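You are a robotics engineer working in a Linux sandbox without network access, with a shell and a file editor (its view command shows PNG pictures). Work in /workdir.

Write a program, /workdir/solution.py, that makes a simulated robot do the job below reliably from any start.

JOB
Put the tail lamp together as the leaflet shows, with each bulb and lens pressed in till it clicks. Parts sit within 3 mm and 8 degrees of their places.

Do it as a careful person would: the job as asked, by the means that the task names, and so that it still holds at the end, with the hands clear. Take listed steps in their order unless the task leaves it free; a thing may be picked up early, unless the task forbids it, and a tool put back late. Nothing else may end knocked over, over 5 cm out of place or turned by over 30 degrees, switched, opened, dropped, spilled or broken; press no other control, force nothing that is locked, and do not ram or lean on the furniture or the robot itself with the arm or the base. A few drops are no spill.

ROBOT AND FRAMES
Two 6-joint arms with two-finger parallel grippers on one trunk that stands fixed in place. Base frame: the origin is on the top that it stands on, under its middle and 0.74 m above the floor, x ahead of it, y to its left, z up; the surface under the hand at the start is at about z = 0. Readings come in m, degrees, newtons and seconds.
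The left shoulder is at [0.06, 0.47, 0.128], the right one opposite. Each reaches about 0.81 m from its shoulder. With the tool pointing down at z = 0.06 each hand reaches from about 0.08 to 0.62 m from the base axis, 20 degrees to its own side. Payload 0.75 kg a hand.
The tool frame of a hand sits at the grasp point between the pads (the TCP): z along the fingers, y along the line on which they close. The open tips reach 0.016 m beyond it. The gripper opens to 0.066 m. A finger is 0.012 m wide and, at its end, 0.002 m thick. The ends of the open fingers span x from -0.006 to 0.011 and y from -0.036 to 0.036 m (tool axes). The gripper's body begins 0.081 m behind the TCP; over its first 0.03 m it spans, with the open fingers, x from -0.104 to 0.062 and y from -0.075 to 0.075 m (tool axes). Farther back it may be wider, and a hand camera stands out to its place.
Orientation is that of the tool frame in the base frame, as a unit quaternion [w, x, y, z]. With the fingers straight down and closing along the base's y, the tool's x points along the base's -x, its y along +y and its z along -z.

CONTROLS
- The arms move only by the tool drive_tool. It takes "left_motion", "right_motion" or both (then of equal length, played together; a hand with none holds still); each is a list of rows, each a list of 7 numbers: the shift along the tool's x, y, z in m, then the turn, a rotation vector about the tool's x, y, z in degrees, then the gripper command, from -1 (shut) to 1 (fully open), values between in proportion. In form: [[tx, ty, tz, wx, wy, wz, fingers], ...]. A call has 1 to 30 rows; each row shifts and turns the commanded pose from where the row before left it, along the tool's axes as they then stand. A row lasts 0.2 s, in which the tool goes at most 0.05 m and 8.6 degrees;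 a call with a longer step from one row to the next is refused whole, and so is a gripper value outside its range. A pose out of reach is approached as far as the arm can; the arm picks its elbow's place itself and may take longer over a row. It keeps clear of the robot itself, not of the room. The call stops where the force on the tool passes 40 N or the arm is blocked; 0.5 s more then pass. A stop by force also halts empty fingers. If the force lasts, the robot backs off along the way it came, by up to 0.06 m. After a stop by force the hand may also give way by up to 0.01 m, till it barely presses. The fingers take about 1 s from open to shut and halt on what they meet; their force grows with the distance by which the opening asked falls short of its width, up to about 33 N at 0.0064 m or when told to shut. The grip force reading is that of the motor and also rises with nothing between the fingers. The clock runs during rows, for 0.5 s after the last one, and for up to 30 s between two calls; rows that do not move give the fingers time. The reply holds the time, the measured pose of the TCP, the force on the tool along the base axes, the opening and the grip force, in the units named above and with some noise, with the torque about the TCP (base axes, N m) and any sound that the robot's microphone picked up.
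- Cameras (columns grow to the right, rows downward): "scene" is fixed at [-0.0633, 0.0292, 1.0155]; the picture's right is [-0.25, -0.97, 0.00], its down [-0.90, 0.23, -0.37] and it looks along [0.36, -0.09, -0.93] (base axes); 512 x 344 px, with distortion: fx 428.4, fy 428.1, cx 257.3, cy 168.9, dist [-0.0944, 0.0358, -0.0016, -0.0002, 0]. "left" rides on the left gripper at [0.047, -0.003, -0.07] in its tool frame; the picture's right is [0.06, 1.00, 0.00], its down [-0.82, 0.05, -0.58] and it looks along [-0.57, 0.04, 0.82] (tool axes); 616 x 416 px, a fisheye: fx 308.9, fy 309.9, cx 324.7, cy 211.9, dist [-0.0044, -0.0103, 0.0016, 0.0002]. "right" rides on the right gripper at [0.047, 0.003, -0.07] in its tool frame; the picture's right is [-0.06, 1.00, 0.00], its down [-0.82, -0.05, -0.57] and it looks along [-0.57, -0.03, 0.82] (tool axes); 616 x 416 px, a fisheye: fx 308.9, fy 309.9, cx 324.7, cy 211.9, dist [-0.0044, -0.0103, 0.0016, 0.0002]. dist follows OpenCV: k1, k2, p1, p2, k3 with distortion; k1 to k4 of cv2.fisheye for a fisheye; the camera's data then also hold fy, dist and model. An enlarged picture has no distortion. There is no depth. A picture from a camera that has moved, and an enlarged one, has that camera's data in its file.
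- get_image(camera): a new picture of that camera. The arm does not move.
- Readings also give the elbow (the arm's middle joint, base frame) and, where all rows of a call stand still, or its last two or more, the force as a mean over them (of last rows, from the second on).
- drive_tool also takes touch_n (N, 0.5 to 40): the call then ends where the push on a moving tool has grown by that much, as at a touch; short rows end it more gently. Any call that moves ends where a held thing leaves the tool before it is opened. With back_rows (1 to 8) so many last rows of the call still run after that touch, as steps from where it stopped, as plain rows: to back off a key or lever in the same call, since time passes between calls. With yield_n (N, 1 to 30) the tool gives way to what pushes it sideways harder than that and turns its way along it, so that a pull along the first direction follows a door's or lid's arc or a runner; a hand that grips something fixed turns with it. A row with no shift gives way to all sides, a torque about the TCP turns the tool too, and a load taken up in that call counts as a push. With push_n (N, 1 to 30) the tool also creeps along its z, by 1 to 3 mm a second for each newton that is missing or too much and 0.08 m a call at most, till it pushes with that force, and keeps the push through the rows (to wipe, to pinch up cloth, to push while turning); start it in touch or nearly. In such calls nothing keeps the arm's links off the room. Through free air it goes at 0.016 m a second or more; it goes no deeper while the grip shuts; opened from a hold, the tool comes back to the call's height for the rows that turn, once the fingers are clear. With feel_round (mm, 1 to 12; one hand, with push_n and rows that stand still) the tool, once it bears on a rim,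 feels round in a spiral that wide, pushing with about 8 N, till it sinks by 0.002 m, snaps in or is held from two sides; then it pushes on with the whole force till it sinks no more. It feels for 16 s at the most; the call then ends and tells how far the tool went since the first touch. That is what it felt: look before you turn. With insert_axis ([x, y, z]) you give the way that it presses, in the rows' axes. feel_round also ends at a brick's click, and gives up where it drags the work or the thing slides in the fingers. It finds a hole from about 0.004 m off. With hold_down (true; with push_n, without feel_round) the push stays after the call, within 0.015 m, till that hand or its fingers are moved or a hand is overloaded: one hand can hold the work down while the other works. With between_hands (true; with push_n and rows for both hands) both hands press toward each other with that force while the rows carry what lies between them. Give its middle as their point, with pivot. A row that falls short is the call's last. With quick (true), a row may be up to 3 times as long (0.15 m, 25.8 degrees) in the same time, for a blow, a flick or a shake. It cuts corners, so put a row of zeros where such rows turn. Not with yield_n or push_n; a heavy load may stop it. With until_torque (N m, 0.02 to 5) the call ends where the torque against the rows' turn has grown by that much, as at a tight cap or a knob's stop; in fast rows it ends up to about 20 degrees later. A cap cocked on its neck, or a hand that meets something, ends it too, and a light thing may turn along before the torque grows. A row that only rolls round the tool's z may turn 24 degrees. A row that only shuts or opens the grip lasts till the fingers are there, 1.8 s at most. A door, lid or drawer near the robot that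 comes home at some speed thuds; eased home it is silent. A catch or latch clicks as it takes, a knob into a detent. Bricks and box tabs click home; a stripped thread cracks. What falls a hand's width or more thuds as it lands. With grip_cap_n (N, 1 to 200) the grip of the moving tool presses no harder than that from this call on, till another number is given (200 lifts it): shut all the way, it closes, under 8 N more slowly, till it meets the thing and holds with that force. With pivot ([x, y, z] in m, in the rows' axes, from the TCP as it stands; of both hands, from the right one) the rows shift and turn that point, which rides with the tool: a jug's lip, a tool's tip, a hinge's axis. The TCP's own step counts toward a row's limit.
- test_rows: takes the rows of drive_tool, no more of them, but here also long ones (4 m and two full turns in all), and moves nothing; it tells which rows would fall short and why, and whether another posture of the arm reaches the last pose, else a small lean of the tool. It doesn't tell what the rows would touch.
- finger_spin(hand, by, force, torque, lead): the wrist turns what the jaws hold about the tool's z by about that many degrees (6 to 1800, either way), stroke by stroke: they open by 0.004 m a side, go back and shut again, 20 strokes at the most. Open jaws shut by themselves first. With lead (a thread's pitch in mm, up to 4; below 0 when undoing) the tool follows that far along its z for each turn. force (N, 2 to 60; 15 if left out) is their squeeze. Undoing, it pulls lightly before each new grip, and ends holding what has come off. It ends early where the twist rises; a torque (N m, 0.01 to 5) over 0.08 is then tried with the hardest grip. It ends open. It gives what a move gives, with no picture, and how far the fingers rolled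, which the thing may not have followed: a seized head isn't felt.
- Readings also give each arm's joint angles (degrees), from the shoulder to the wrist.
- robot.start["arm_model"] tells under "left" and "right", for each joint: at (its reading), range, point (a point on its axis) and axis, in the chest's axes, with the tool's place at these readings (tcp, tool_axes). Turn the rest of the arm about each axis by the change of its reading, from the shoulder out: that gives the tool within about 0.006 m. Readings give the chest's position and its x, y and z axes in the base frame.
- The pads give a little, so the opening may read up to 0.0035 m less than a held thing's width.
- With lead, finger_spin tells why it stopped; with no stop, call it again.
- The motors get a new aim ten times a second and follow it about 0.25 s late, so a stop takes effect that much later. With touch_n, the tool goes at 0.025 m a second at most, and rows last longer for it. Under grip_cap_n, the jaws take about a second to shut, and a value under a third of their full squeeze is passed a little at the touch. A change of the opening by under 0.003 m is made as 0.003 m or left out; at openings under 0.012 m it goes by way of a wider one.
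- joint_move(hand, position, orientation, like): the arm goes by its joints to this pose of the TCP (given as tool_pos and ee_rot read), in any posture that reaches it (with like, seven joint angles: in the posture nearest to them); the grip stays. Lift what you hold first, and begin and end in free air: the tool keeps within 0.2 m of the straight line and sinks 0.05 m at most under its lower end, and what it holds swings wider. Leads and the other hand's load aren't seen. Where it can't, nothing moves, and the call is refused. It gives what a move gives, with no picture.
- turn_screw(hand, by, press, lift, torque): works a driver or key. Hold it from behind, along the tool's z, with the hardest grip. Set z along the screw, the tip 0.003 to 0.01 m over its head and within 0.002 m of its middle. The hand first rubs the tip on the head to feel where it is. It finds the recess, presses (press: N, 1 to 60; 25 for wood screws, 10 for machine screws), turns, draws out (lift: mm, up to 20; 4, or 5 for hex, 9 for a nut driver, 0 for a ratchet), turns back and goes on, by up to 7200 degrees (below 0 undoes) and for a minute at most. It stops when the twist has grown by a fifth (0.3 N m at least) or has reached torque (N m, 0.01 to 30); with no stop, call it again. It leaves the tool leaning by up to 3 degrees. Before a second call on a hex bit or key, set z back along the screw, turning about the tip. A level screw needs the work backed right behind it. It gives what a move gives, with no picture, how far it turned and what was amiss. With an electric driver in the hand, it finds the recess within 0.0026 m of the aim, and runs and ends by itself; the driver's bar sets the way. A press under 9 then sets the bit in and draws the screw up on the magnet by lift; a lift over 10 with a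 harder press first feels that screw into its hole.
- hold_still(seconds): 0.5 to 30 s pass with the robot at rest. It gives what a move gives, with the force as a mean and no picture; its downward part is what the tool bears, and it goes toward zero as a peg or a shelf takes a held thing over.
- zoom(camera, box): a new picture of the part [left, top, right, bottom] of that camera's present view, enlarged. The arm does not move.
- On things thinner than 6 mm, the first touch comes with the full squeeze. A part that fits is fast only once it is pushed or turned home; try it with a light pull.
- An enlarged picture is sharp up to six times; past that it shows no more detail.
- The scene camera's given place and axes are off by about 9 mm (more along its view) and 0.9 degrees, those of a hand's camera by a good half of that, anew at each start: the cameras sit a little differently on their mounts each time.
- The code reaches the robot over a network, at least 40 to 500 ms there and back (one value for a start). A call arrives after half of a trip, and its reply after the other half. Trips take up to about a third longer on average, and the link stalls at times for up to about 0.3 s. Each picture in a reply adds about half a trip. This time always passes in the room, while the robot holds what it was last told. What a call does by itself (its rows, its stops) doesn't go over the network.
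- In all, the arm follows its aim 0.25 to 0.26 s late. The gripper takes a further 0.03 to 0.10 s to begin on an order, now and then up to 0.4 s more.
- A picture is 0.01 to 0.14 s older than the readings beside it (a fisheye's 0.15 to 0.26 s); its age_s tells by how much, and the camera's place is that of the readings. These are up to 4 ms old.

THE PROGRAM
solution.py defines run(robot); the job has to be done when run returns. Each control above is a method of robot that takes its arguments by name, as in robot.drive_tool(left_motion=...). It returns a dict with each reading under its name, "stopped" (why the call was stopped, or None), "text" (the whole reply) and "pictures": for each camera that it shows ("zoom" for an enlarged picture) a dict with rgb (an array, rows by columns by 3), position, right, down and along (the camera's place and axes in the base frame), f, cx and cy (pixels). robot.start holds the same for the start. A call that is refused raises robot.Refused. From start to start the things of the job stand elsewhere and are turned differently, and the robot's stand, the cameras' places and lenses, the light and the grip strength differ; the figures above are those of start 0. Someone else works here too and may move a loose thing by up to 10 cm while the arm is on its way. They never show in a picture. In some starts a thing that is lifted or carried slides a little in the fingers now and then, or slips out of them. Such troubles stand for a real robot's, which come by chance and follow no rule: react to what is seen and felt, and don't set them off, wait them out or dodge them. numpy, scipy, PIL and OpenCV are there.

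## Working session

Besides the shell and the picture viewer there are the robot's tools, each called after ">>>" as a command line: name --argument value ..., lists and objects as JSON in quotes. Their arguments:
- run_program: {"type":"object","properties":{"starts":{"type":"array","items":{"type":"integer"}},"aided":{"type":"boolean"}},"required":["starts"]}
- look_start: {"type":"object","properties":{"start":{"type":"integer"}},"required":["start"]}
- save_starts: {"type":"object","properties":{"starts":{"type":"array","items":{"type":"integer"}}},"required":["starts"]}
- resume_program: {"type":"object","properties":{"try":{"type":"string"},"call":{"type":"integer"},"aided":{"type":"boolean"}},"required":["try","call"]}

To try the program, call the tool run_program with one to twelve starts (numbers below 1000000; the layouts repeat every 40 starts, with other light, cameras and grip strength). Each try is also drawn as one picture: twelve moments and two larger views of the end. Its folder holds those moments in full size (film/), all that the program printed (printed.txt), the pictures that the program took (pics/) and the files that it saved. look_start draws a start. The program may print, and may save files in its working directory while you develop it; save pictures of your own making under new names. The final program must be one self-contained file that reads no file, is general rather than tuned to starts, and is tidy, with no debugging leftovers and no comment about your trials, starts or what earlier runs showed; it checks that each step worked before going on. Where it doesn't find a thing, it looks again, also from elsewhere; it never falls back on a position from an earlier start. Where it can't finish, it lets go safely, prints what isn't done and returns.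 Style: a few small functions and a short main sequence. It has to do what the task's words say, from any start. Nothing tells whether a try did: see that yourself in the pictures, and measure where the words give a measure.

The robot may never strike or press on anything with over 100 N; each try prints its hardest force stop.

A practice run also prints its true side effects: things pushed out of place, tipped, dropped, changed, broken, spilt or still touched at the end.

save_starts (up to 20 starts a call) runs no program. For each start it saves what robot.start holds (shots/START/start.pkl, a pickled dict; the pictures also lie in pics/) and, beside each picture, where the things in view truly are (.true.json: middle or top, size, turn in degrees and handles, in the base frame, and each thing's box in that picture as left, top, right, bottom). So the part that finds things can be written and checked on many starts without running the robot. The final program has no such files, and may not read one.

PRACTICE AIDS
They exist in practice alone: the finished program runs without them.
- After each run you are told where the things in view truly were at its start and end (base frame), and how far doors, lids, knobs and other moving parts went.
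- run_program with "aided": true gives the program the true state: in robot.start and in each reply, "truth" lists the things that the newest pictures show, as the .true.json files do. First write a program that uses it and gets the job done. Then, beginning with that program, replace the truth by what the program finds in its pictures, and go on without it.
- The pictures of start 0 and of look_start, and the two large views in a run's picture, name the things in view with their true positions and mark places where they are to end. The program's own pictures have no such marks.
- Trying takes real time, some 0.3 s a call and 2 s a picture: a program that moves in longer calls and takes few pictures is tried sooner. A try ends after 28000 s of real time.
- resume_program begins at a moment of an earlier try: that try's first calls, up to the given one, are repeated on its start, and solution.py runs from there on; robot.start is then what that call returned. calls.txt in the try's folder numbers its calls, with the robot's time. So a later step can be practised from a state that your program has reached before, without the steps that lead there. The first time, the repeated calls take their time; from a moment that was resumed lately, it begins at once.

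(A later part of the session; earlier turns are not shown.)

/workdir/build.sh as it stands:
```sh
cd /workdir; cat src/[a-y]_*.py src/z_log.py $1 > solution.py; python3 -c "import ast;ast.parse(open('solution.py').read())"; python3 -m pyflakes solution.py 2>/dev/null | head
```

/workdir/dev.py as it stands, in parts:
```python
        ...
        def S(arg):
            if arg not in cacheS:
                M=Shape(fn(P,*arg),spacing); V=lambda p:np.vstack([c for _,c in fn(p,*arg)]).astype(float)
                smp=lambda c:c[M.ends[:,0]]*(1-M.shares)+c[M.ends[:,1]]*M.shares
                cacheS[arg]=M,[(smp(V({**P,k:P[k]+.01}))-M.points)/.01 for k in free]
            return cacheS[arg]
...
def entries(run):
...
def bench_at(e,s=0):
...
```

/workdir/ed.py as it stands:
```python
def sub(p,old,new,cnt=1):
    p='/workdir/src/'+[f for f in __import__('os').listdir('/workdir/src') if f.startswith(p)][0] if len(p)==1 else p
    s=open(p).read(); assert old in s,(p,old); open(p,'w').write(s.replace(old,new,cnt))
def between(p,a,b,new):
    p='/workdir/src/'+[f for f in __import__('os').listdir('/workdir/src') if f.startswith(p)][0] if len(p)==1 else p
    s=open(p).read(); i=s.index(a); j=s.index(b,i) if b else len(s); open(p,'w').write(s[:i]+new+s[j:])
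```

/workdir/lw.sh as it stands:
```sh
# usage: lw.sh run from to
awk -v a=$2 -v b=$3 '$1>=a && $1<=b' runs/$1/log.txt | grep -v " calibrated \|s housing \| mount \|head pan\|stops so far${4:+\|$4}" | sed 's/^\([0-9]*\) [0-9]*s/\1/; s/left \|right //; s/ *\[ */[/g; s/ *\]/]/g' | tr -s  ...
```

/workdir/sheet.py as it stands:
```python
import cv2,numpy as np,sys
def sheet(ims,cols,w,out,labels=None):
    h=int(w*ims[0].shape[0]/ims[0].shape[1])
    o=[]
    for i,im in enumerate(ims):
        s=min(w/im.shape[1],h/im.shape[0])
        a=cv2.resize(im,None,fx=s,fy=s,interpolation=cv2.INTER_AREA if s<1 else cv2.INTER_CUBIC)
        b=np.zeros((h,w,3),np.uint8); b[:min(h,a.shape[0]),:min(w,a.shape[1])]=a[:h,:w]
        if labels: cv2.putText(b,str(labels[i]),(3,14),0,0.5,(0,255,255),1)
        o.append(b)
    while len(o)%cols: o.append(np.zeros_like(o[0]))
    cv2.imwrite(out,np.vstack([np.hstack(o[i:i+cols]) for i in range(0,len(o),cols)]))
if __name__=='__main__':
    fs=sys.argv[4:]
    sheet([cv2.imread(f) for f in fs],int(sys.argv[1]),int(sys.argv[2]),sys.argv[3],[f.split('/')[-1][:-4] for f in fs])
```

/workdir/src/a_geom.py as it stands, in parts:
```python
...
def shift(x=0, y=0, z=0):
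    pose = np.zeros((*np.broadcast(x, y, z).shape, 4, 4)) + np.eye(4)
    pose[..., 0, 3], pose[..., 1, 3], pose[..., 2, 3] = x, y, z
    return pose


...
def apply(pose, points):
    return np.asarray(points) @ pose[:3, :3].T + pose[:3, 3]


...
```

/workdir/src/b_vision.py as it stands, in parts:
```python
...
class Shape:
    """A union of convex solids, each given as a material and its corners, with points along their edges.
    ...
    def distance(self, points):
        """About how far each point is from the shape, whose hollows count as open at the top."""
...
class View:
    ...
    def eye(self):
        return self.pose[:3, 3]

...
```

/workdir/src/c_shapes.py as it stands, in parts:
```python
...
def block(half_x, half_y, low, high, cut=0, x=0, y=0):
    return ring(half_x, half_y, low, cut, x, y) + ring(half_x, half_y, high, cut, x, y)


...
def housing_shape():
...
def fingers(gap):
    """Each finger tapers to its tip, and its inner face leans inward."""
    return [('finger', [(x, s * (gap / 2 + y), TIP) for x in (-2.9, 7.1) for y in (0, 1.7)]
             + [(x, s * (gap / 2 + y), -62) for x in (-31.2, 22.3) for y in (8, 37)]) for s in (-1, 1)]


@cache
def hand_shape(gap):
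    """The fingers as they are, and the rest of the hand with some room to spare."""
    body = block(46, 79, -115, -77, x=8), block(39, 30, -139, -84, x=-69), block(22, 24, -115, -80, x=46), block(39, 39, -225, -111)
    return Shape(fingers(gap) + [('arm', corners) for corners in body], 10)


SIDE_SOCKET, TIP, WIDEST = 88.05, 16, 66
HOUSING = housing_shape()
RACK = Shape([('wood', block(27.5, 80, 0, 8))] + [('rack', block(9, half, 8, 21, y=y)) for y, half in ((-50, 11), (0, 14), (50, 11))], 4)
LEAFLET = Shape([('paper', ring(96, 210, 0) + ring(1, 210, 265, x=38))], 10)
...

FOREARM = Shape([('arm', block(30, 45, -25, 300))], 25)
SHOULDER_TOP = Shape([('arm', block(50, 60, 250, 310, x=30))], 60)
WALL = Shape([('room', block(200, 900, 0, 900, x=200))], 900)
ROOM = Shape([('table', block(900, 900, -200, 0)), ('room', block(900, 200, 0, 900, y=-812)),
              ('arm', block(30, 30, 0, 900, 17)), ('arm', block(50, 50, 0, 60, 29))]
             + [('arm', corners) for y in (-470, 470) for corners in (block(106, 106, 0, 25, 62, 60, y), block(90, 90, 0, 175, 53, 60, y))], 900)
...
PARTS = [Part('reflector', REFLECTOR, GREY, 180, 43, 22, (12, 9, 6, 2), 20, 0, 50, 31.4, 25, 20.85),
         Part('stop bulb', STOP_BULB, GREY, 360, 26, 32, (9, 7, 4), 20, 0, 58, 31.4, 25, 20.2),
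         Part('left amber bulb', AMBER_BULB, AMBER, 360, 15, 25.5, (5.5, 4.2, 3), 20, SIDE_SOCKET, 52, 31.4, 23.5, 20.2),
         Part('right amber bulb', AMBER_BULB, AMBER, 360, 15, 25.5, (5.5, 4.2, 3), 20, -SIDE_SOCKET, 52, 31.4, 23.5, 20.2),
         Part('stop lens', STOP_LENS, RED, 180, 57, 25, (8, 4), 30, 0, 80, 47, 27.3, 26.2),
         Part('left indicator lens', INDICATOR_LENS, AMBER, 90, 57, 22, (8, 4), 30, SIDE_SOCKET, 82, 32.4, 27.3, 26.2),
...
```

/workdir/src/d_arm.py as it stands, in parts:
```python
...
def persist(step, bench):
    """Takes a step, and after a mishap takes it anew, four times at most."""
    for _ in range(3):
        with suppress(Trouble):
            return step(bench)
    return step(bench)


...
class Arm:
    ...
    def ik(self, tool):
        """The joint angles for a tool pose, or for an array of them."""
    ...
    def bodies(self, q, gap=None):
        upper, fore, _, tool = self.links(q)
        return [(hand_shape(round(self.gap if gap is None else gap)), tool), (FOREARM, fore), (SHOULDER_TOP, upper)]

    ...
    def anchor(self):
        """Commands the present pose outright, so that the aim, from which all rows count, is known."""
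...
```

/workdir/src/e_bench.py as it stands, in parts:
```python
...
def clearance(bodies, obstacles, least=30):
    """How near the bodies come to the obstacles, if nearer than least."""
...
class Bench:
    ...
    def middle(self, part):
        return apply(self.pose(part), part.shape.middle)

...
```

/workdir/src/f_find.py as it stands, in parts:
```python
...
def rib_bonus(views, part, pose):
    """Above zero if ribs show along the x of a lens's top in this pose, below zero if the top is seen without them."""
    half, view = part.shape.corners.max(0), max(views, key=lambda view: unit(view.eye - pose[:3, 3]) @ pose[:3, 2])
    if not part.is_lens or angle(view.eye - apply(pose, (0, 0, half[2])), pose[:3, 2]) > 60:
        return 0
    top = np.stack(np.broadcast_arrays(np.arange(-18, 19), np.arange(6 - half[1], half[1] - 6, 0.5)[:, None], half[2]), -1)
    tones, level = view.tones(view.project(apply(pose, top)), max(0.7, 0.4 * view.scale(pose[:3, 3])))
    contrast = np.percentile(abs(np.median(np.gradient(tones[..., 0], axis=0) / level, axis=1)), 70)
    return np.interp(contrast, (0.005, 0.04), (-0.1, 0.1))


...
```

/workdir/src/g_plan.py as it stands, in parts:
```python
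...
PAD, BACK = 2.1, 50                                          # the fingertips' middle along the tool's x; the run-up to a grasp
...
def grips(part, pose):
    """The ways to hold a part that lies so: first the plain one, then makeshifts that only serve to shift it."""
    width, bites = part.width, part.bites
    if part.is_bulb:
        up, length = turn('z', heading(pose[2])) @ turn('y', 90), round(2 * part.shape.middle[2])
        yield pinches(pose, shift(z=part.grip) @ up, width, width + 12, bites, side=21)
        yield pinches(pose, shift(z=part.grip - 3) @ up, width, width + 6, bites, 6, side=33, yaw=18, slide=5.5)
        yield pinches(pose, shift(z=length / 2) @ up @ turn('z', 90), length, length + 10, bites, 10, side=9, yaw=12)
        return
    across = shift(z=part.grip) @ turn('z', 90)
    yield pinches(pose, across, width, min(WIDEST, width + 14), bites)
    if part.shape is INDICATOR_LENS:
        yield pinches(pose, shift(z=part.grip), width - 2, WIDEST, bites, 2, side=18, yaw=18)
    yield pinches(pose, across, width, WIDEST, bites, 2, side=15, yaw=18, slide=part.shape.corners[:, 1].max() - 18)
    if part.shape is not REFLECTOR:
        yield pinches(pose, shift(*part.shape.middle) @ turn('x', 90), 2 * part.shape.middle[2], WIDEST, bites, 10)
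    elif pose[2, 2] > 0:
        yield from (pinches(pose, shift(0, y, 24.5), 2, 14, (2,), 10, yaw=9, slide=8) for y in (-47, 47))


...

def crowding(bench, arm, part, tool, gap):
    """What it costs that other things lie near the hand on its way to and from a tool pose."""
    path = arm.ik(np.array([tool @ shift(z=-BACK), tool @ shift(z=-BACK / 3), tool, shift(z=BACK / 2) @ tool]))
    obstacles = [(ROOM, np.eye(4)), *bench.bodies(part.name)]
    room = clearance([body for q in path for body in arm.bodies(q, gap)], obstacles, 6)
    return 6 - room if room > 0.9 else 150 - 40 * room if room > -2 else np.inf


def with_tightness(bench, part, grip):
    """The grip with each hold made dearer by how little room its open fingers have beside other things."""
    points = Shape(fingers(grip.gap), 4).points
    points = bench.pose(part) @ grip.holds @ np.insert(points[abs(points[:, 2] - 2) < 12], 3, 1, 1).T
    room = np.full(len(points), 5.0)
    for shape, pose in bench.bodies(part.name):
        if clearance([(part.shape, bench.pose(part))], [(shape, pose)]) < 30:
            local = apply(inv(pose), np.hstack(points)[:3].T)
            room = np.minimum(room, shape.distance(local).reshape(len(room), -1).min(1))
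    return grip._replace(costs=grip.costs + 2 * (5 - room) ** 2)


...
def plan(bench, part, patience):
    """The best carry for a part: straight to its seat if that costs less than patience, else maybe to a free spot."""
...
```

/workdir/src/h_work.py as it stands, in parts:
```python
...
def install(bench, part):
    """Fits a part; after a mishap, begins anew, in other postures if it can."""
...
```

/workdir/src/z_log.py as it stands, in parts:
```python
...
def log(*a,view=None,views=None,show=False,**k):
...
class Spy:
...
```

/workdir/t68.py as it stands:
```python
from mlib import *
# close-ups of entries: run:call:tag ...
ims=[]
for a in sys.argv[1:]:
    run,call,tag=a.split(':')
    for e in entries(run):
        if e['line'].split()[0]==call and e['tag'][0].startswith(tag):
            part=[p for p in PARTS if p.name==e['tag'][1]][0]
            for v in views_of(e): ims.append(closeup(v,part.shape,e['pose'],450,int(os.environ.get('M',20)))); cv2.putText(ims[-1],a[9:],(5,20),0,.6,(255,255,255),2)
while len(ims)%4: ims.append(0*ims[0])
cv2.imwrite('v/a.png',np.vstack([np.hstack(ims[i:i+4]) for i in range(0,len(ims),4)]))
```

```bash
cd /workdir; ls -t exp*.py old | head -30; cat exp4.py | head -60; sed -n '/^def entries/,$p' dev.py
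```

```text
exp4.py
exp3.py
exp2.py
exp_land.py
exp.py
exp_reach.py

old:
src_036
src_035
src_034
src_033
src_028
src_020
b_vision_v1.py
selfcol.pkl
t8.py
t7.py
t6.py
HP1.5.pkl
HP1.0.pkl
t4.py
t5.py
HP1.6.pkl
HP2.2.pkl
HP.pkl
t3.py
cal.pkl
t2.py
t1.py
def run(robot):
    robot=Spy(robot); b=Bench(robot); L,R=b.arms
    for arm in b.arms:
        arm.anchor(); arm.follow([np.r_[arm.q[0], PARK[1:5], arm.q[5]], PARK])
    b.things={'housing':(HOUSING,shift(216,31)),'leaflet':(LEAFLET,shift(480,11))}
    out=[]
    for q6 in (0,90,-90):
        best=None
        for q in b.random.uniform((50,-40,30,-60,15,-170),(76,20,110,60,100,170),(20000,6)):
            T=R.fk(q); p=apply(T,(-30,0,-110)); s=unit(b.scene.eye-p); ax=T[:3,1] if q6==0 else T[:3,0]*np.sign(q6)
            c=angle(s,ax)+norm(p-(200,-50,450))/15
            if best is None or c<best[0]: best=c,q,p
        b.travel(R,best[1]); w=b.look(None,best[2],170); print(best[0],best[1])
        out.append((w.rgb.astype('u1'),[w.project(apply(T,S.points)) for S,T in R.bodies(R.q)[:1]],w.scale(best[2])))
    pickle.dump(out,open('hand.pkl','wb'))
def entries(run):
    run=run if run.startswith('/') else '/workdir/runs/'+run
    calls=[int(l.split()[0]) for l in open(run+'/calls.txt') if l.split()[-1]=='zoom']
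    files=dict(zip(calls,sorted(glob.glob(run+'/pics/*_zoom.png'),key=lambda p:int(os.path.basename(p).split('_')[0]))))
    f=open(run+'/log.pkl','rb'); L=[]
    try:
        while 1: L.append(pickle.load(f))
    except EOFError: pass
    if isinstance(L[0],list): L=L[0]
    for e in L: e['files']=[files.get(c) for c,_ in e['views']]
    return L
def views_of(e): return [View(pic(f),p.copy()) for f,(_,p) in zip(e['files'],e['views'])]
def closeup(v,S,pose,size=400,margin=8,others=()):
    p=apply(pose,S.middle); c=v.project(p); r=v.scale(p)*(S.radius+margin); k=size/2/r
    M=np.array([[k,0,size/2-c[0]*k],[0,k,size/2-c[1]*k]])
    im=cv2.warpAffine((255*(v.rgb[...,::-1]/255)**.8).astype(np.uint8),M,(size,size),flags=cv2.INTER_CUBIC)
    i,s,ch=outline(v,S,pose,others)
    for q,kk in zip(v.project(apply(pose,S.points[i])),ch): cv2.circle(im,tuple(((M@np.r_[q,1])*8).round().astype(int)),8,(0,255,0) if kk.any() else (255,0,255),-1,cv2.LINE_AA,3)
    return im
def bench_at(e,s=0):
    class R: pass
    r=R(); r.start=pickle.load(open(f'/workdir/shots/{s}/start.pkl','rb')); b=Bench(r); NS['log']=lambda *a,**k:None
    SH={'wall':WALL,'housing':HOUSING,'rack':RACK,'leaflet':LEAFLET,**{p.name:p.shape for p in PARTS}}
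    b.things={n:(SH[n],T) for n,T in e['things'].items()}
    for k,(a,(q,gap)) in enumerate(zip(b.arms,e['arms'])):
        if 'zeros' in e: a.zero=e['zeros'][k]; a.mount=e['mounts'][k]
        a.read=q-a.zero; a.gap=gap; a.adrift=False
    return b
```

```bash
cd /workdir; grep "examined stop lens" runs/037_start1030/log.txt | cut -c1-150 | awk 'NR>3' | head -60; python3 - <<'E'
from mlib import *
L=[e for e in entries('037_start1030') if e['tag'][0]=='pregrasp' and e['line'].startswith('291')]
b=bench_at(L[0],3); a=b.arms[1]
for q in ([47.82,8.94,124.59,51.76,55.86,60.43],[49.54,10.65,125.1,53.58,53.51,59.32],[53.48,14.99,125.71,58.37,48.47,56.27]):
    print(clearance(a.bodies(np.array(q)+a.zero),[b.things['stop lens']],300))
E
```

```text
353 890s examined stop lens 0.64 -0.09 [ 287.  -280.    21.4] [-0. -0.  1.] TRUE [ 290. -275.   29.] 37.0 92 [-0.001, 0.058]
383 943s examined stop lens 0.6 -0.09 [ 283.3 -273.6   21.6] [-0. -0.  1.] TRUE [ 290. -275.   29.] 37.0 92 [-0.001, 0.058]
430 1057s examined stop lens 0.88 0 [ 285.4 -277.    28.1] [-1. -0. -0.] TRUE [ 290. -275.   29.] 37.0 92 [-0.001, 0.058]
444 1094s examined stop lens 0.63 -0.09 [ 292.8 -286.2   21.1] [-0. -0.  1.] TRUE [ 296. -281.   29.] 39.0 92 [-0.001, 0.058]
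451 1108s examined stop lens 0.91 0 [ 291.1 -283.5   28.1] [-1.  0. -0.] TRUE [ 296. -281.   29.] 39.0 92 [-0.001, 0.058]
470 1150s examined stop lens 0.79 0 [ 296.2 -288.7   29.1] [-1. -0.  0.] TRUE [ 302. -287.   29.] 41.0 92 [-0.001, 0.058]
485 1184s examined stop lens 0.51 -0.09 [ 303.  -298.5   23.3] [-0.  0.  1.] TRUE [ 307. -293.   29.] 42.0 92 [-0.001, 0.058]
492 1198s examined stop lens 0.84 -0.1 [ 301.9 -296.    27.3] [-1.  -0.   0.1] TRUE [ 307. -293.   29.] 42.0 92 [-0.001, 0.058]
507 1226s examined stop lens 0.81 -0.1 [ 301.8 -296.1   28.6] [-1.  0.  0.] TRUE [ 307. -293.   29.] 42.0 92 [-0.001, 0.058]
510 1233s examined stop lens 0.61 -0.1 [ 303.8 -298.7   21.5] [-0.  0.  1.] TRUE [ 307. -293.   29.] 42.0 92 [-0.001, 0.058]
516 1245s examined stop lens 0.8 0 [ 302.2 -295.2   29.4] [-1.  0.  0.] TRUE [ 307. -293.   29.] 42.0 92 [-0.001, 0.058]
528 1275s examined stop lens 0.53 -0.08 [ 304.7 -298.9   22.9] [-0.  0.  1.] TRUE [ 313. -299.   29.] 41.0 92 [-0.001, 0.058]
535 1289s examined stop lens 0.76 -0.1 [ 306.4 -301.5   28.1] [-1. -0.  0.] TRUE [ 313. -299.   29.] 41.0 92 [-0.001, 0.058]
546 1307s examined stop lens 0.66 -0.06 [ 303.7 -298.2   21.5] [-0. -0.  1.] TRUE [ 313. -299.   29.] 41.0 92 [-0.001, 0.058]
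551 1318s examined stop lens 0.78 -0.1 [ 307.1 -302.    28.4] [-1. -0.  0.] TRUE [ 313. -299.   29.] 41.0 92 [-0.001, 0.058]
554 1324s examined stop lens 0.43 -0.1 [ 311.2 -307.3   21.7] [-0. -0.  1.] TRUE [ 313. -299.   29.] 41.0 92 [-0.001, 0.058]
560 1337s examined stop lens 0.8 0 [ 306.9 -301.5   27.9] [-1.  0.  0.] TRUE [ 313. -299.   29.] 41.0 92 [-0.001, 0.058]
573 1368s examined stop lens 0.75 -0.1 [ 322.3 -328.    24.3] [ 0. -0.  1.] TRUE [ 331. -326.   29.] 39.0 92 [-0.001, 0.058]
580 1381s examined stop lens 0.92 0 [ 325.4 -329.1   28.1] [-1.  0. -0.] TRUE [ 331. -326.   29.] 39.0 92 [-0.001, 0.058]
595 1417s examined stop lens 0.52 -0.08 [ 332.4 -340.2   23.3] [0. 0. 1.] TRUE [ 337. -334.   29.] 38.0 92 [-0.001, 0.058]
602 1430s examined stop lens 0.85 0 [ 331.5 -336.6   28.3] [-1. -0. -0.] TRUE [ 337. -334.   29.] 38.0 92 [-0.001, 0.058]
614 1459s examined stop lens 0.57 -0.09 [ 338.9 -345.9   22.3] [-0. -0.  1.] TRUE [ 342. -341.   29.] 37.0 92 [-0.001, 0.058]
621 1476s examined stop lens 0.93 -0.02 [ 337.7 -343.9   28.8] [-1.  -0.  -0.1] TRUE [ 342. -341.   29.] 37.0 92 [-0.001, 0.058]
632 1496s examined stop lens 0.64 -0.08 [ 337.2 -345.9   20.9] [-0. -0.  1.] TRUE [ 342. -341.   29.] 37.0 92 [-0.001, 0.058]
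637 1512s examined stop lens 0.93 -0.03 [ 336.8 -343.9   28.6] [-1.  -0.  -0.1] TRUE [ 342. -341.   29.] 37.0 92 [-0.001, 0.058]
643 1522s examined stop lens 0.56 -0.1 [ 333.4 -339.6   23.9] [-0. -0.  1.] TRUE [ 342. -341.   29.] 37.0 92 [-0.001, 0.058]
652 1544s examined stop lens 0.92 -0.02 [ 336.7 -343.3   28.2] [-1.  -0.  -0.1] TRUE [ 342. -341.   29.] 37.0 92 [-0.001, 0.058]
661 1569s examined stop lens 0.4 0 [167.8 215.6  22.3] [-1.  -0.   0.1] TRUE [ 342. -341.   29.] 37.0 92 [-0.001, 0.058]
686 1624s examined stop lens 0.63 -0.08 [ 336.8 -346.5   21.9] [-0. -0.  1.] TRUE [ 342. -341.   29.] 37.0 92 [-0.001, 0.058]
694 1648s examined stop lens 0.93 0 [ 336.7 -343.8   28.3] [-1.  0. -0.] TRUE [ 342. -341.   29.] 37.0 92 [-0.001, 0.058]
708 1682s examined stop lens 0.62 -0.09 [ 343.7 -354.6   20.9] [-0. -0.  1.] TRUE [ 348. -350.   29.] 36.0 92 [-0.001, 0.058]
715 1699s examined stop lens 0.93 -0.03 [ 342.3 -352.    28.6] [-1. -0. -0.] TRUE [ 348. -350.   29.] 36.0 92 [-0.001, 0.058]
726 1717s examined stop lens 0.61 -0.09 [ 344.4 -354.7   21.6] [-0. -0.  1.] TRUE [ 348. -350.   29.] 36.0 92 [-0.001, 0.058]
731 1733s examined stop lens 0.93 -0.02 [ 342.5 -352.5   28.2] [-1. -0. -0.] TRUE [ 348. -350.   29.] 36.0 92 [-0.001, 0.058]
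740 1758s examined stop lens 0.39 0 [167.2 215.7  23.3] [-1.   0.   0.1] TRUE [ 348. -350.   29.] 36.0 92 [-0.001, 0.058]
773 1834s examined stop lens 0.65 -0.08 [ 342.9 -355.1   21.3] [-0. -0.  1.] TRUE [ 348. -350.   29.] 36.0 92 [-0.001, 0.058]
781 1858s examined stop lens 0.89 0 [ 342.6 -352.9   28. ] [-1.  0. -0.] TRUE [ 348. -350.   29.] 36.0 92 [-0.001, 0.058]
796 1895s examined stop lens 0.56 -0.1 [ 350.7 -375.6   21.7] [-0. -0.  1.] TRUE [ 358. -375.   29.] 29.0 92 [-0.001, 0.058]
803 1909s examined stop lens 0.92 -0.02 [ 353.4 -378.2   28.7] [-1.  -0.  -0.1] TRUE [ 358. -375.   29.] 29.0 92 [-0.001, 0.058]
814 1926s examined stop lens 0.64 -0.09 [ 353.8 -380.1   21. ] [-0. -0.  1.] TRUE [ 358. -375.   29.] 29.0 92 [-0.001, 0.058]
819 1941s examined stop lens 0.94 -0.01 [ 353.2 -377.4   28.5] [-1. -0. -0.] TRUE [ 358. -375.   29.] 29.0 92 [-0.001, 0.058]
828 1968s examined stop lens 0.4 0 [166.9 216.1  23.8] [-1.   0.   0.1] TRUE [ 358. -375.   29.] 29.0 92 [-0.001, 0.058]
866 2065s examined stop lens 0.93 -0.03 [ 352.7 -378.2   28.1] [-1. -0. -0.] TRUE [ 358. -375.   29.] 29.0 92 [-0.001, 0.058]
928 2240s examined stop lens 0.92 -0.03 [ 353.2 -377.4   28.8] [-1.  0. -0.] TRUE [ 358. -375.   29.] 29.0 92 [-0.001, 0.058]
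951 2311s examined stop lens 0.61 -0.1 [ 351.3 -376.1   21.2] [-0. -0.  1.] TRUE [ 358. -375.   29.] 29.0 92 [-0.001, 0.058]
958 2325s examined stop lens 0.94 -0.03 [ 353.2 -378.    28.6] [-1.   0.  -0.1] TRUE [ 358. -375.   29.] 29.0 92 [-0.001, 0.058]
969 2341s examined stop lens 0.59 -0.09 [ 354.  -380.2   21.7] [-0. -0.  1.] TRUE [ 358. -375.   29.] 29.0 92 [-0.001, 0.058]
974 2356s examined stop lens 0.92 0 [ 352.8 -378.1   28.2] [-1. -0. -0.] TRUE [ 358. -375.   29.] 29.0 92 [-0.001, 0.058]
989 2392s examined stop lens 0.73 -0.1 [ 368.4 -403.1   23.9] [-0. -0.  1.] TRUE [ 377. -402.   29.] 35.0 92 [-0.001, 0.058]
996 2406s examined stop lens 0.91 -0.04 [ 371.2 -405.5   28.2] [-1.  -0.  -0.1] TRUE [ 377. -402.   29.] 35.0 92 [-0.001, 0.058]
1007 2423s examined stop lens 0.64 -0.1 [ 372.6 -407.1   20.9] [-0. -0.  1.] TRUE [ 377. -402.   29.] 35.0 92 [-0.001, 0.058]
1013 2439s examined stop lens 0.93 -0.03 [ 370.8 -404.8   27.9] [-1.  0. -0.] TRUE [ 377. -402.   29.] 35.0 92 [-0.001, 0.058]
1022 2464s examined stop lens 0.39 0 [167.1 216.   23.7] [-1.   0.   0.1] TRUE [ 377. -402.   29.] 35.0 92 [-0.001, 0.058]
1061 2566s examined stop lens 0.89 0 [ 369.8 -405.    27.7] [-1. -0. -0.] TRUE [ 377. -402.   29.] 35.0 92 [-0.001, 0.058]
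2.7622072330242986
2.509838987133378
2.5156675183885966
```

```bash
cd /workdir; python3 - <<'E'
from mlib import *
L=[e for e in entries('037_start1030') if e['tag'][0]=='pregrasp' and e['line'].startswith('291')]
b=bench_at(L[0],3); a=b.arms[1]; S,P=b.things['stop lens']
for q in ([47.82,8.94,124.59,51.76,55.86,60.43],[49.54,10.65,125.1,53.58,53.51,59.32],[53.48,14.99,125.71,58.37,48.47,56.27]):
    q=np.array(q)+a.zero; H,T=a.bodies(q)[0]; pts=np.vstack([H.corners,H.points]); d=S.distance(apply(inv(P)@T,pts)); k=d.argmin()
    lp=np.vstack([S.corners,S.points]); d2=H.distance(apply(inv(T)@P,lp)); k2=d2.argmin()
    print('hand pt',pts[k],d[k],'in lens',apply(inv(P)@T,pts[k]),'| lens pt',lp[k2],d2[k2],'in tool',apply(inv(T)@P,lp[k2]))
E
grep -n "^29[0-9] " runs/037_start1030/calls.txt; ls *.pkl; grep -l "hand.pkl" t*.py
```

```text
hand pt [-108.    5.  -84.] 3.6888636695931467 in lens [ 28.76 -38.07  49.39] | lens pt [ 26.7  -50.32  45.7 ] 2.6320716237449773 in tool [-110.63   17.41  -81.37]
hand pt [-108.    -30.    -97.75] 8.070014999958197 in lens [34.54 -3.57 48.29] | lens pt [ 26.7 -51.8  45.7] 2.5098389871333353 in tool [-110.51   18.84  -96.39]
hand pt [-108.  -30. -139.] 7.395175352990172 in lens [30.56 -3.03 53.1 ] | lens pt [ 26.7 -51.8  45.7] 2.515667518388568 in tool [-110.52   18.83 -131.39]
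290:290 763.2 s drive_tool
291:291 763.4 s zoom
292:292 766.6 s drive_tool
293:293 769.0 s drive_tool
294:294 771.4 s drive_tool
295:295 773.7 s drive_tool
296:296 776.0 s drive_tool
297:297 777.5 s drive_tool
298:298 780.0 s drive_tool
299:299 785.3 s drive_tool
cal2.pkl
fix.pkl
land.pkl
moves.pkl
parts.pkl
tr.pkl
```

```bash
cd /workdir; cat > t89.py <<'E'
from mlib import *
BODY=Shape([('arm',c) for c in (block(46, 79, -115, -77, x=8), block(39, 30, -139, -84, x=-69), block(22, 24, -115, -80, x=46), block(39, 39, -225, -111))],10)
out=[]
for run in sorted(glob.glob('runs/03[4-7]*')):
    for e in entries(run[5:]):
        if e['tag'][0]=='plan': plan=e
        if e['tag'][0] in('gripped','lowered'):
            b=bench_at(e,3); a=b.arms[plan['tag'][2]=='right']; T=a.tool
            B=[(BODY,T),(BODY,T@shift(z=-25)),(BODY,T@shift(z=-50)),(BODY,shift(z=25)@T)]
            r,n=min((clearance(B,[body],30),n) for n,body in b.things.items() if n!=plan['tag'][1])
            out.append((r,n,run[5:],e['line'].split()[0],e['tag'][0],plan['tag'][1],apply(T,BODY.corners)[:,2].min()))
print(len(out),[sum(o[0]<x for o in out) for x in (3,6,9,12,15)],'table',[sum(o[-1]<x for o in out) for x in (3,6,9,12,15)])
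for o in sorted(out)[:30]: print(round(o[0],1),*o[1:-1],round(o[-1]))
E
python3 t89.py; cat t73.py
```

```text
794 [np.int64(31), np.int64(64), np.int64(109), np.int64(155), np.int64(179)] table [np.int64(2), np.int64(3), np.int64(11), np.int64(29), np.int64(48)]
-3.1 leaflet 034_start38 215 lowered left amber bulb 40
-1.8 right indicator lens 034_start39 294 lowered right amber bulb 17
-0.1 reflector 036_start29 339 lowered right amber bulb 47
0.4 housing 036_start16 159 lowered stop bulb 32
0.6 stop lens 036_start11 308 lowered right amber bulb 47
0.6 leaflet 034_start34 513 gripped right amber bulb 63
0.9 housing 036_start11 218 gripped left amber bulb 33
0.9 housing 035_start9 194 lowered stop bulb 29
1.2 right indicator lens 037_start1037 276 lowered right amber bulb 27
1.3 leaflet 036_start29 324 gripped right amber bulb 25
1.4 leaflet 035_start35 181 lowered stop bulb 58
1.5 reflector 036_start15 131 gripped stop bulb 38
1.5 right indicator lens 034_start37 295 lowered right amber bulb 26
1.5 housing 036_start11 188 lowered stop bulb 32
1.6 rack 034_start36 267 gripped right amber bulb 10
1.6 housing 037_start1024 153 lowered stop bulb 32
1.6 housing 035_start1 255 gripped right amber bulb 34
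1.8 rack 037_start1032 259 gripped right amber bulb 10
1.9 housing 036_start19 203 gripped left amber bulb 34
1.9 housing 036_start18 151 lowered stop bulb 34
1.9 leaflet 035_start5 237 gripped left amber bulb 36
2.1 stop bulb 035_start2 325 gripped right amber bulb 53
2.1 housing 037_start1022 170 lowered stop bulb 34
2.1 rack 037_start1036 259 gripped right amber bulb 10
2.2 reflector 034_start21 313 lowered right amber bulb 45
2.2 reflector 037_start1030 223 gripped left amber bulb 49
2.2 right indicator lens 037_start1031 415 lowered right amber bulb 33
2.3 leaflet 035_start35 172 lowered stop bulb 57
2.3 rack 035_start6 231 gripped right amber bulb 10
2.3 stop lens 037_start1030 297 gripped right amber bulb 12
from mlib import *
from multiprocessing import Pool
# replay plans: python3 t73.py '034_*' [filter]
E=[]
for g in sys.argv[1].split(','):
  for run in sorted(glob.glob('runs/'+g)):
    prev=None
    for e in entries(run[5:]):
        if e['tag'][0]=='plan':
            if e['tag'][1]!=prev or os.environ.get('ALL'):
                if len(sys.argv)<3 or sys.argv[2] in e['tag'][1]: e['run']=run[5:]; E.append(e)
            prev=e['tag'][1]
def lateral(b,part,tool,gap):
    P=Shape(fingers(gap),2).points; P=apply(tool,P[(P[:,2]>-10)&(P[:,2]<TIP-2.5)])
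    return min(s.distance(apply(inv(T),P)).min() for s,T in b.bodies(part.name))
def one(n):
    e=E[n]; b=bench_at(e,3); part=[p for p in PARTS if p.name==e['tag'][1]][0]; t=time.time()
    try: c=plan(b,part,30)
    except Trouble as x: return e['run'],str(x)
    t=time.time()-t; tool=b.pose(part)@c.hold; lean=lambda T:round(angle(T[:3,2],(0,0,-1)))
    room=clearance(c.arm.bodies(c.arm.ik(tool),c.grip.gap),b.bodies(part.name))
    return f"{e['run'][2:].replace('_start',':')} {e['line'].split()[0]} {part.name[:12]:12} was {e['tag'][2][0]}{'rS'[int(e['tag'][3])]}{e['tag'][4]:.0f} now {c.arm.name[0]}{'rS'[int(c.is_seat)]}{c.cost:.0f} gap {c.grip.gap} lean {lean(tool)}>{lean(c.goal@c.hold)} at {apply(c.hold,(PAD,0,TIP)).round(0)} room {room:.1f} lat {lateral(b,part,tool,c.grip.gap):.1f} {t:.0f}s"
with Pool(2) as p:
    for r in p.imap(one,range(len(E))): print(r,flush=True)
```

```bash
cd /workdir; python3 - <<'E'
from ed import *
between('c','@cache\ndef hand_shape','SIDE_SOCKET, TIP','''@cache
def hand_shape(gap):
    return Shape(fingers(gap) + BODY, 10)


''')
sub('c',"HOUSING = housing_shape()\n","HOUSING = housing_shape()\n")
sub('c',"FOREARM = Shape(","""BODY = [('arm', corners) for corners in (block(46, 79, -115, -77, x=8), block(39, 30, -139, -84, x=-69),
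                                         block(22, 24, -115, -80, x=46), block(39, 39, -225, -111))]
HAND_BODY = Shape(BODY, 10)
FOREARM = Shape(""")
between('g','def crowding','def with_tightness','''def crowding(bench, arm, part, tool, gap):
    """What it costs that other things lie near the hand on its way to and from a tool pose; loose ones get a wide berth."""
    tools = np.array([tool @ shift(z=-BACK), tool @ shift(z=-BACK / 3), tool, shift(z=BACK / 2) @ tool])
    room = clearance([body for q in arm.ik(tools) for body in arm.bodies(q, gap)], [(ROOM, np.eye(4)), *bench.bodies(part.name)], 6)
    berth = clearance([(HAND_BODY, tool) for tool in tools], bench.bodies(part.name, 'housing', 'rack', *bench.fitted), 12)
    return (12 - berth) ** 2 / 2 + (6 - room if room > 0.9 else 150 - 40 * room if room > -2 else np.inf)


''')
sub('g',"2 * part.shape.middle[2], WIDEST, bites, 10)","2 * part.shape.middle[2] - 5, WIDEST, bites, 10)")
sub('f',"pose[:3, 2]) > 60:","pose[:3, 2]) > 45:")
E
cat > mkres.py <<'E'
# python3 mkres.py run call first_part [last_part] -> x_resume.py : carries on from that call with the logged bench
from mlib import *
import base64
run,call,first=sys.argv[1],int(sys.argv[2]),int(sys.argv[3]); last=int(sys.argv[4]) if len(sys.argv)>4 else 7
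L=entries(run); e=[e for e in L if e.get('things') and int(e['line'].split()[0])<=call][-1]
x=[e for e in L if e['tag'][0]=='calibrated'][-1]['tag'][1]
S=dict(things=e['things'],mounts=e['mounts'],usual=[o[:6] for o in x[:24].reshape(2,12)],scene=[e for e in L if e['tag'][0]=='scanned'][0]['views'][0][1])
open('x_resume.py','w').write(f'''
import base64
def _run(robot):
    robot=Spy(robot); bench=Bench(robot); S=pickle.loads(base64.b64decode({base64.b64encode(pickle.dumps(S))!r}))
    SH={{'wall':WALL,'housing':HOUSING,'rack':RACK,'leaflet':LEAFLET,**{{p.name:p.shape for p in PARTS}}}}
    bench.things={{n:(SH[n],T) for n,T in S['things'].items()}}; bench.scene.pose=S['scene']
    for a,m,z in zip(bench.arms,S['mounts'],S['usual']): a.mount=m; a.zero=a.usual_zero=z; a.opening=a.gap; a.anchor()
    bench.fitted={{p.name for p in PARTS[:{first}]}}; bench.handled={{p.name for p in PARTS[:{first}+{int(os.environ.get('HANDLED',0))}]}}
    log('calibrated',np.array({x.tolist()}))
    try:
        for part in PARTS[{first}:{last}]: install(bench,part)
    except Trouble as t: print('Not done',t)
    persist(retire,bench)
''')
E
HANDLED=1 python3 mkres.py 037_start1030 335 4 5; sh build.sh x_resume.py; grep -n "^33[3-7] " runs/037_start1030/calls.txt
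```

```text
333:333 865.8 s drive_tool
334:334 867.9 s drive_tool
335:335 870.1 s drive_tool
336:336 871.4 s drive_tool
337:337 873.8 s drive_tool
```

>>> resume_program --try "037_start1030" --call 335 --aided true

```text
start 1030: the program ran to its end; ended at 870 s after 0 calls; force stops 0; side effects: none; picture: runs/038_start1030/film.png
truly, at the start (base frame, m): lamp reflector middle [0.318, 0.239, 0.013], turned -14.0 degrees; stop bulb middle [0.052, 0.285, 0.013], turned -102.0 degrees; amber bulb middle [0.157, 0.04, 0.008], turned 130.0 degrees; amber bulb middle [0.146, -0.099, 0.008], turned -134.0 degrees; stop lens middle [0.292, -0.275, 0.023], turned 56.0 degrees; indicator lens middle [-0.016, -0.246, 0.02], turned 173.0 degrees; indicator lens middle [0.034, -0.122, 0.02], turned 104.0 degrees; leaflet middle [0.503, -0.072, 0.133], turned -94.0 degrees
truly, at the end (base frame, m): lamp reflector middle [0.265, -0.019, 0.033], turned -90.0 degrees; stop bulb middle [0.265, -0.02, 0.043], turned 91.0 degrees; amber bulb middle [0.265, 0.068, 0.039], turned 90.0 degrees; amber bulb middle [0.265, -0.108, 0.039], turned -88.0 degrees; stop lens middle [0.29, -0.275, 0.029], turned 37.0 degrees; indicator lens middle [-0.016, -0.246, 0.02], turned 173.0 degrees; indicator lens middle [0.034, -0.122, 0.02], turned 104.0 degrees; leaflet middle [0.503, -0.072, 0.133], turned -94.0 degrees
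CRASH KeyError('left')
```

```bash
cd /workdir; python3 - <<'E'
s=open('mkres.py').read()
s=s.replace("robot=Spy(robot); bench=Bench(robot);","robot=Spy(robot); robot.start=dict(robot.start,pictures={{c:robot.get_image(camera=c)['pictures'][c] for c in ('scene','left','right')}}); bench=Bench(robot);")
open('mkres.py','w').write(s)
E
HANDLED=1 python3 mkres.py 037_start1030 335 4 5; sh build.sh x_resume.py
```

```text
(no output)
```

>>> resume_program --try "037_start1030" --call 335 --aided true

```text
start 1030: the program ran to its end; ended at 1126 s after 119 calls; force stops 0; side effects: none; picture: runs/039_start1030/film.png
truly, at the start (base frame, m): lamp reflector middle [0.318, 0.239, 0.013], turned -14.0 degrees; stop bulb middle [0.052, 0.285, 0.013], turned -102.0 degrees; amber bulb middle [0.157, 0.04, 0.008], turned 130.0 degrees; amber bulb middle [0.146, -0.099, 0.008], turned -134.0 degrees; stop lens middle [0.292, -0.275, 0.023], turned 56.0 degrees; indicator lens middle [-0.016, -0.246, 0.02], turned 173.0 degrees; indicator lens middle [0.034, -0.122, 0.02], turned 104.0 degrees; leaflet middle [0.503, -0.072, 0.133], turned -94.0 degrees
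truly, at the end (base frame, m): lamp reflector middle [0.265, -0.019, 0.033], turned -90.0 degrees; amber bulb middle [0.265, 0.068, 0.039], turned 90.0 degrees; amber bulb middle [0.265, -0.108, 0.039], turned -88.0 degrees; stop lens middle [0.265, -0.02, 0.049], turned -90.0 degrees; indicator lens middle [-0.016, -0.246, 0.02], turned 173.0 degrees; indicator lens middle [0.034, -0.122, 0.02], turned 104.0 degrees
```

```bash
cd /workdir; grep -v "trued\|knocked\|spot" runs/039_start1030/log.txt | cut -c1-170
```

```text
5 873s calibrated [  0.5  -0.1   0.1  -0.3   0.5   3.2   0.7   0.    0.1  -0.    0.3  -0.1   0.7   0.3  -0.2  -2.3   1.8  -1.5   0.8   0.   -0.1  -0.    0.4  -0.  259.8 -
10 877s examined stop lens 0.66 -0.08 [ 286.8 -279.7   21.5] [-0. -0.  1.] TRUE [ 290. -275.   29.] 37.0 92 [-0.001, 0.058]
15 889s examined stop lens 0.87 0 [ 285.5 -277.3   28.6] [-1. -0. -0.] TRUE [ 290. -275.   29.] 37.0 92 [-0.001, 0.058]
15 889s plan stop lens right False 341.08 40.7 30 60 [ 268.  -400.3   61.5]
18 900s pregrasp stop lens 0.9 0.87 [ 0.7 -0.5  0.2 -0.   0.4  0.2]
22 910s gripped stop lens 37.4 33.7 [-0.1 -0.3  1.   0.   0.3 -0.1]
47 965s examined stop lens 0.91 0 [ 276.3 -384.5   56.9] [ 0.  1. -0.] TRUE [ 281. -383.   57.] 33.0 92 [-0.001, 0.114]
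47 965s plan stop lens right False 15.88 57 32 60 [ 285.  -280.     0.5]
51 976s pregrasp stop lens 0.89 0.89 [ 0.6 -1.  -0.4 -0.1 -0.  -0.3]
56 988s gripped stop lens 56.1 32.5 [-0.6  0.1  0.6 -0.2 -0.2  0.1]
73 1023s examined stop lens 0.95 0.1 [ 286.5 -280.    23.4] [ 0. -0.  1.] TRUE [ 292. -278.   23.] -55.0 0 [0.0, 0.046]
73 1023s plan stop lens right True 0.0 57 0 0 [259.8 -21.7  27.3]
77 1029s pregrasp stop lens 0.95 0.94 [ 0.1  0.1 -0.1  0.1 -0.1 -0. ]
81 1039s gripped stop lens 56.1 32.5 [-0.3 -0.5 -0.   0.1  0.1 -0. ]
87 1051s measured stop lens 0.82 [-0.3 -0.7 -0.7  0.   0.  -0. ] [-1.6 -0.9 97.3  0.2  0.   0.2] TRUE [264. -21. 121.] -90.0 0 [0.098, 0.144]
91 1062s measured stop lens 0.84 [ 0.2  0.2  0.6 -0.   0.   0. ] [ 0.3 -0.3 79.8 -0.1  0.1  0. ] TRUE [266. -20. 103.] -90.0 1 [0.079, 0.126]
97 1075s measured stop lens 0.88 [-0.3 -0.6 -0.4 -0.   0.   0. ] [-0.2 -0.2 50.2 -0.  -0.  -0.1] TRUE [265. -20.  73.] -90.0 0 [0.05, 0.097]
98 1080s lowered [3.7, 7.9, 6.0] [-0.2 -0.1 -0.3]
100 1080s measured stop lens 0.84 [-0.1  0.1  0.2 -0.   0.  -0. ] [-0.2 -0.  27.2 -0.   0.  -0. ] TRUE [265. -20.  50.] -90.0 0 [0.027, 0.074]
106 1096s in place stop lens 0.93 [ 0.3 -0.1  1.6 -0.4 -0.2 -0. ] TRUE [265. -20.  50.] -90.0 0 [0.027, 0.073]
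111 1110s press 4 [1.2, 3.5, 9.3] [-0.  -0.1 -0.4] 0
112 1112s press 8 [-1.6, -2.0, 9.1] [ 0.1 -0.4 -0.3] 0
113 1114s press 12 [0.1, -0.1, 14.4] [ 0.1 -0.3 -0.2] 0
114 1115s press 16 [3.2, 2.5, 18.2] [ 0.1 -0.3 -0.1] 0
115 1117s press 20 [0.0, -1.4, 20.6] [ 0.2 -0.4  0.1] 0
116 1118s told drive_tool ['heard: snap']
116 1118s press 24 [-3.7, -7.1, 20.7] [ 0.3 -0.5  1.1] 1
```

View /workdir/runs/039_start1030/film.png

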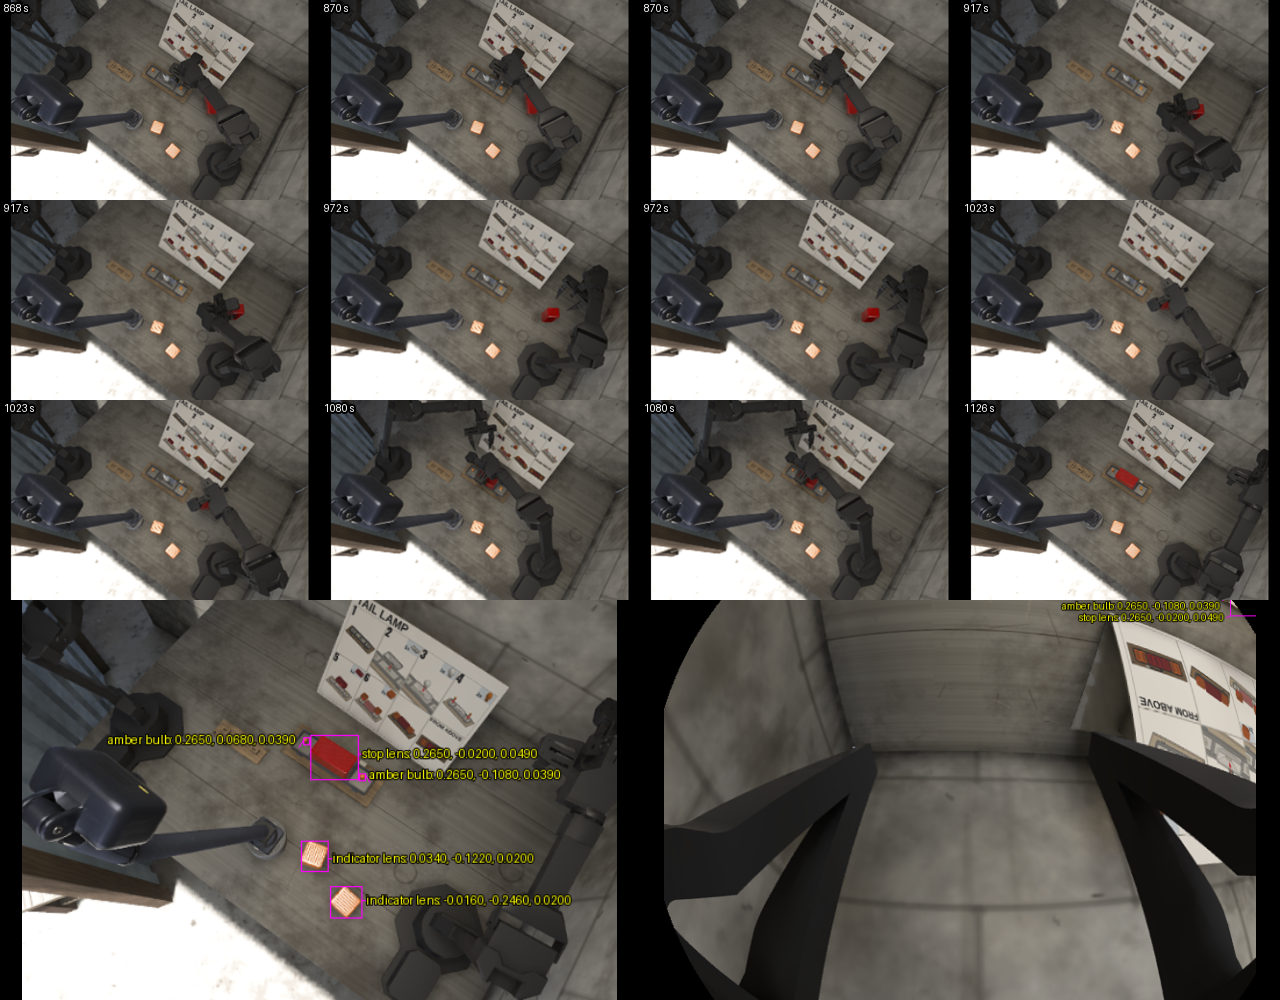

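```bash
cd /workdir; W=200 sh lw.sh 037_start1031 212 345 | grep -v "trued\|knocked\|spot" | cut -c1-230; echo; W=200 sh lw.sh 037_start1031 470 560 | grep "exam\|plan\|pregr" | cut -c1-200
```

```text
212 press 12[-0.5, -1.5, 12.0][0. 0.7 0.2] 0
213 told drive_tool['heard: snap']
213 press 16[-0.7, -2.7, 14.9][0.5 -0.2 0.6] 1
223 examined amber bulb 0.95 0[48.3 302. 9.3][0. -1. 0.] TRUE[41. 305. 8.] 89.0 90[0.0, 0.015]
223 plan amber bulb left False 47.75 38 20 3[198.7 130.6 10.]
224 told drive_tool["hand out of reach, approached as far as the arm can: row 13 (row 13: the arm would meet the robot's body; short by 0.002 m and 8.0 degrees)"]
224 TROUBLE amber bulb a pose was out of reach
231 examined amber bulb 0.95 0[48.4 302. 9.5][-0. 1. 0.] TRUE[41. 305. 8.] 89.0 90[0.0, 0.015]
231 plan amber bulb left False 50.37 38 20 3[316.1 51.6 10.]
234 pregrasp amber bulb 0.97 0.94[-0.1 0.1 -0.1 0.2 -0.2 0.2]
236 told drive_tool["hand out of reach, approached as far as the arm can: row 4 (row 4: the arm would meet the robot's body; short by 0.006 m and 0.0 degrees)"]
236 TROUBLE amber bulb a pose was out of reach
244 examined amber bulb 0.95 0[48.4 301.9 9.2][-0. 1. 0.] TRUE[41. 305. 8.] 89.0 90[0.0, 0.015]
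244 plan amber bulb left False 68.92 38 40 20[246.1 121.6 10.]
247 pregrasp amber bulb 0.95 0.91[0.3 -0.1 -0.9 0.1 -0.1 -0.1]
250 told drive_tool["hand out of reach, approached as far as the arm can: row 4 (row 4: the arm would meet the robot's body; short by 0.006 m and 0.0 degrees)"]
250 TROUBLE amber bulb a pose was out of reach
258 examined amber bulb 0.95 0[47.9 302.1 9.5][-0. 1. 0.] TRUE[41. 305. 8.] 89.0 90[0.0, 0.015]
258 plan amber bulb left False 85.5 15 27 15[292.7 157.2 10.]
261 pregrasp amber bulb 0.97 0.92[0.3 -0.2 0.5 0. 0. -0.]
267 gripped amber bulb 14.1 17.1[-0.3 -0.4 -0.1 -0.1 -0.2 0.]
286 examined amber bulb 0.96 0[279.3 144. 8.1][0.7 0.7 0.] TRUE[272. 146. 7.] 164.0 90[-0.003, 0.018]
286 plan amber bulb left True 18.66 15 24 65[223.7 16.9 23.5]
289 pregrasp amber bulb 0.96 0.91[0.1 -1.2 0.9 0.2 -0.2 -0.4]
293 gripped amber bulb 13.9 17.2[-0.7 -1.6 -0.2 0. 0.2 0.]
299 measured amber bulb 0.87[1.2 1.8 0. 4. -1.1 -3.4][0.7 92.7 70.1 5.1 -0.6 -3.4] TRUE[215. 21. 89.] 87.0 5[0.069, 0.108]
303 measured amber bulb 0.8[-0.4 -0.6 0.4 -0. -0. 0.][-0.7 88.3 51.1 0.3 0.2 -0.3] TRUE[214. 19. 70.] 91.0 0[0.051, 0.089]
306 measured amber bulb 0.75[0.1 0.3 -0.3 0. -0. 1.5][0.3 88.5 34. 0.2 0.1 1.5] TRUE[215. 19. 53.] 91.0 1[0.034, 0.072]
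307 lowered[0.5, -0.6, 3.0][0.4 0.3 -1.9]
309 measured amber bulb 0.77[-0.1 0. 0.1 -0. -0. -0.][-0.1 88.4 21.8 0.2 -1.1 -0.6] TRUE[214. 18. 40.] 89.0 2[0.021, 0.06]
314 in place amber bulb 0.92[1. -1.2 -0.2 -0.3 -1. 0.1] TRUE[215. 18. 40.] 89.0 0[0.021, 0.059]
320 press 4[-0.6, -2.3, 6.1][-1.6 -1.3 0.4] 0
321 press 8[-0.7, 0.4, 7.8][-1.4 -1.4 0.3] 0
322 press 12[0.2, -0.9, 10.8][-1.1 -1.4 0.4] 0
323 press 16[0.1, -2.4, 15.1][-0.8 -2.4 0.9] 0
324 press 20[1.0, -4.9, 18.7][-1.2 -2.8 1.3] 0
325 press 24[1.5, -7.1, 23.4][-0.8 -2.5 1.3] 0
326 press 28[2.0, -5.1, 27.8][-0.7 -2.6 1.4] 0
327 told drive_tool['heard: snap']
327 press 32[1.4, -6.4, 33.1][-0.2 -3.2 1.6] 1
335 examined amber bulb 0.93 0[336.7 6.7 5.5][0. 1. -0.] TRUE[330. 7. 8.] 50.0 90[0.0, 0.015]
335 plan amber bulb left False 30.96 15 1 0[316.1 51.6 8.]
338 pregrasp amber bulb 0.96 0.94[1.3 0.7 0.8 -0.4 -0.2 -0.3]
342 gripped amber bulb 14.3 16.9[-1.1 1.8 -5.6 -0.3 -0.4 0.1]
```

```bash
cd /workdir; W=200 sh lw.sh 037_start1036 275 292 | grep -v "spot" | cut -c1-200; python3 t68.py 037_start1036:289:measured; grep -h "out of reach" runs/03[3-7]*/log.txt | grep told | cut -c1-200; cat t*.py | grep -l selfcol; grep -l selfcol *.py
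```

```text
280 trued 0.91[0.2 -0.2 0.2 0. 0. 0.]
280 trued 0.93[0. -0.1 -0.1 -0.1 -0. -0.]
280 knocked 0.83 0.89
280 measured amber bulb 0.83[-0. -0.4 -0.1 -0. -0. -0.][1.7 -87.2 33.7 0.6 0.2 -179.8] TRUE[317. -57. 52.] 89.0 1[0.033, 0.071]
286 trued 0.96[-0.5 0.1 -0.1 0.1 -0. 0.]
286 trued 0.92[-0.4 0.4 0.1 0. 0.1 0.]
286 knocked 0.84 0.89
286 measured amber bulb 0.84[0. 0.1 0.3 -0. -0. -0.][-0.1 -88.9 37.8 0. 0.5 179.8] TRUE[315. -59. 56.] 88.0 1[0.037, 0.075]
287 lowered[-1.6, 1.5, -1.3][-0. 0.5 0.8]
289 trued 0[0. 0. 0. 0. 0. -0.]
289 trued 0.92[0.3 -0. 0.1 0.1 0. -0.1]
289 knocked 0.47 0.47
289 measured amber bulb 0.47[0.1 0.3 0.2 0. 0. 0.][-0.2 -87.9 24.5 -1.3 -0.2 179.3] TRUE[315. -58. 43.] 88.0 1[0.024, 0.062]
289 TROUBLE amber bulb could not see how the right amber bulb sits in the hand
157 414s told drive_tool ["left hand out of reach, approached as far as the arm can: row 4 (row 4: the arm would meet the robot's body; short by 0.004 m and 0.0 degrees)"]
224 602s told drive_tool ["left hand out of reach, approached as far as the arm can: row 13 (row 13: the arm would meet the robot's body; short by 0.002 m and 8.0 degrees)"]
236 634s told drive_tool ["left hand out of reach, approached as far as the arm can: row 4 (row 4: the arm would meet the robot's body; short by 0.006 m and 0.0 degrees)"]
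250 661s told drive_tool ["left hand out of reach, approached as far as the arm can: row 4 (row 4: the arm would meet the robot's body; short by 0.006 m and 0.0 degrees)"]
```

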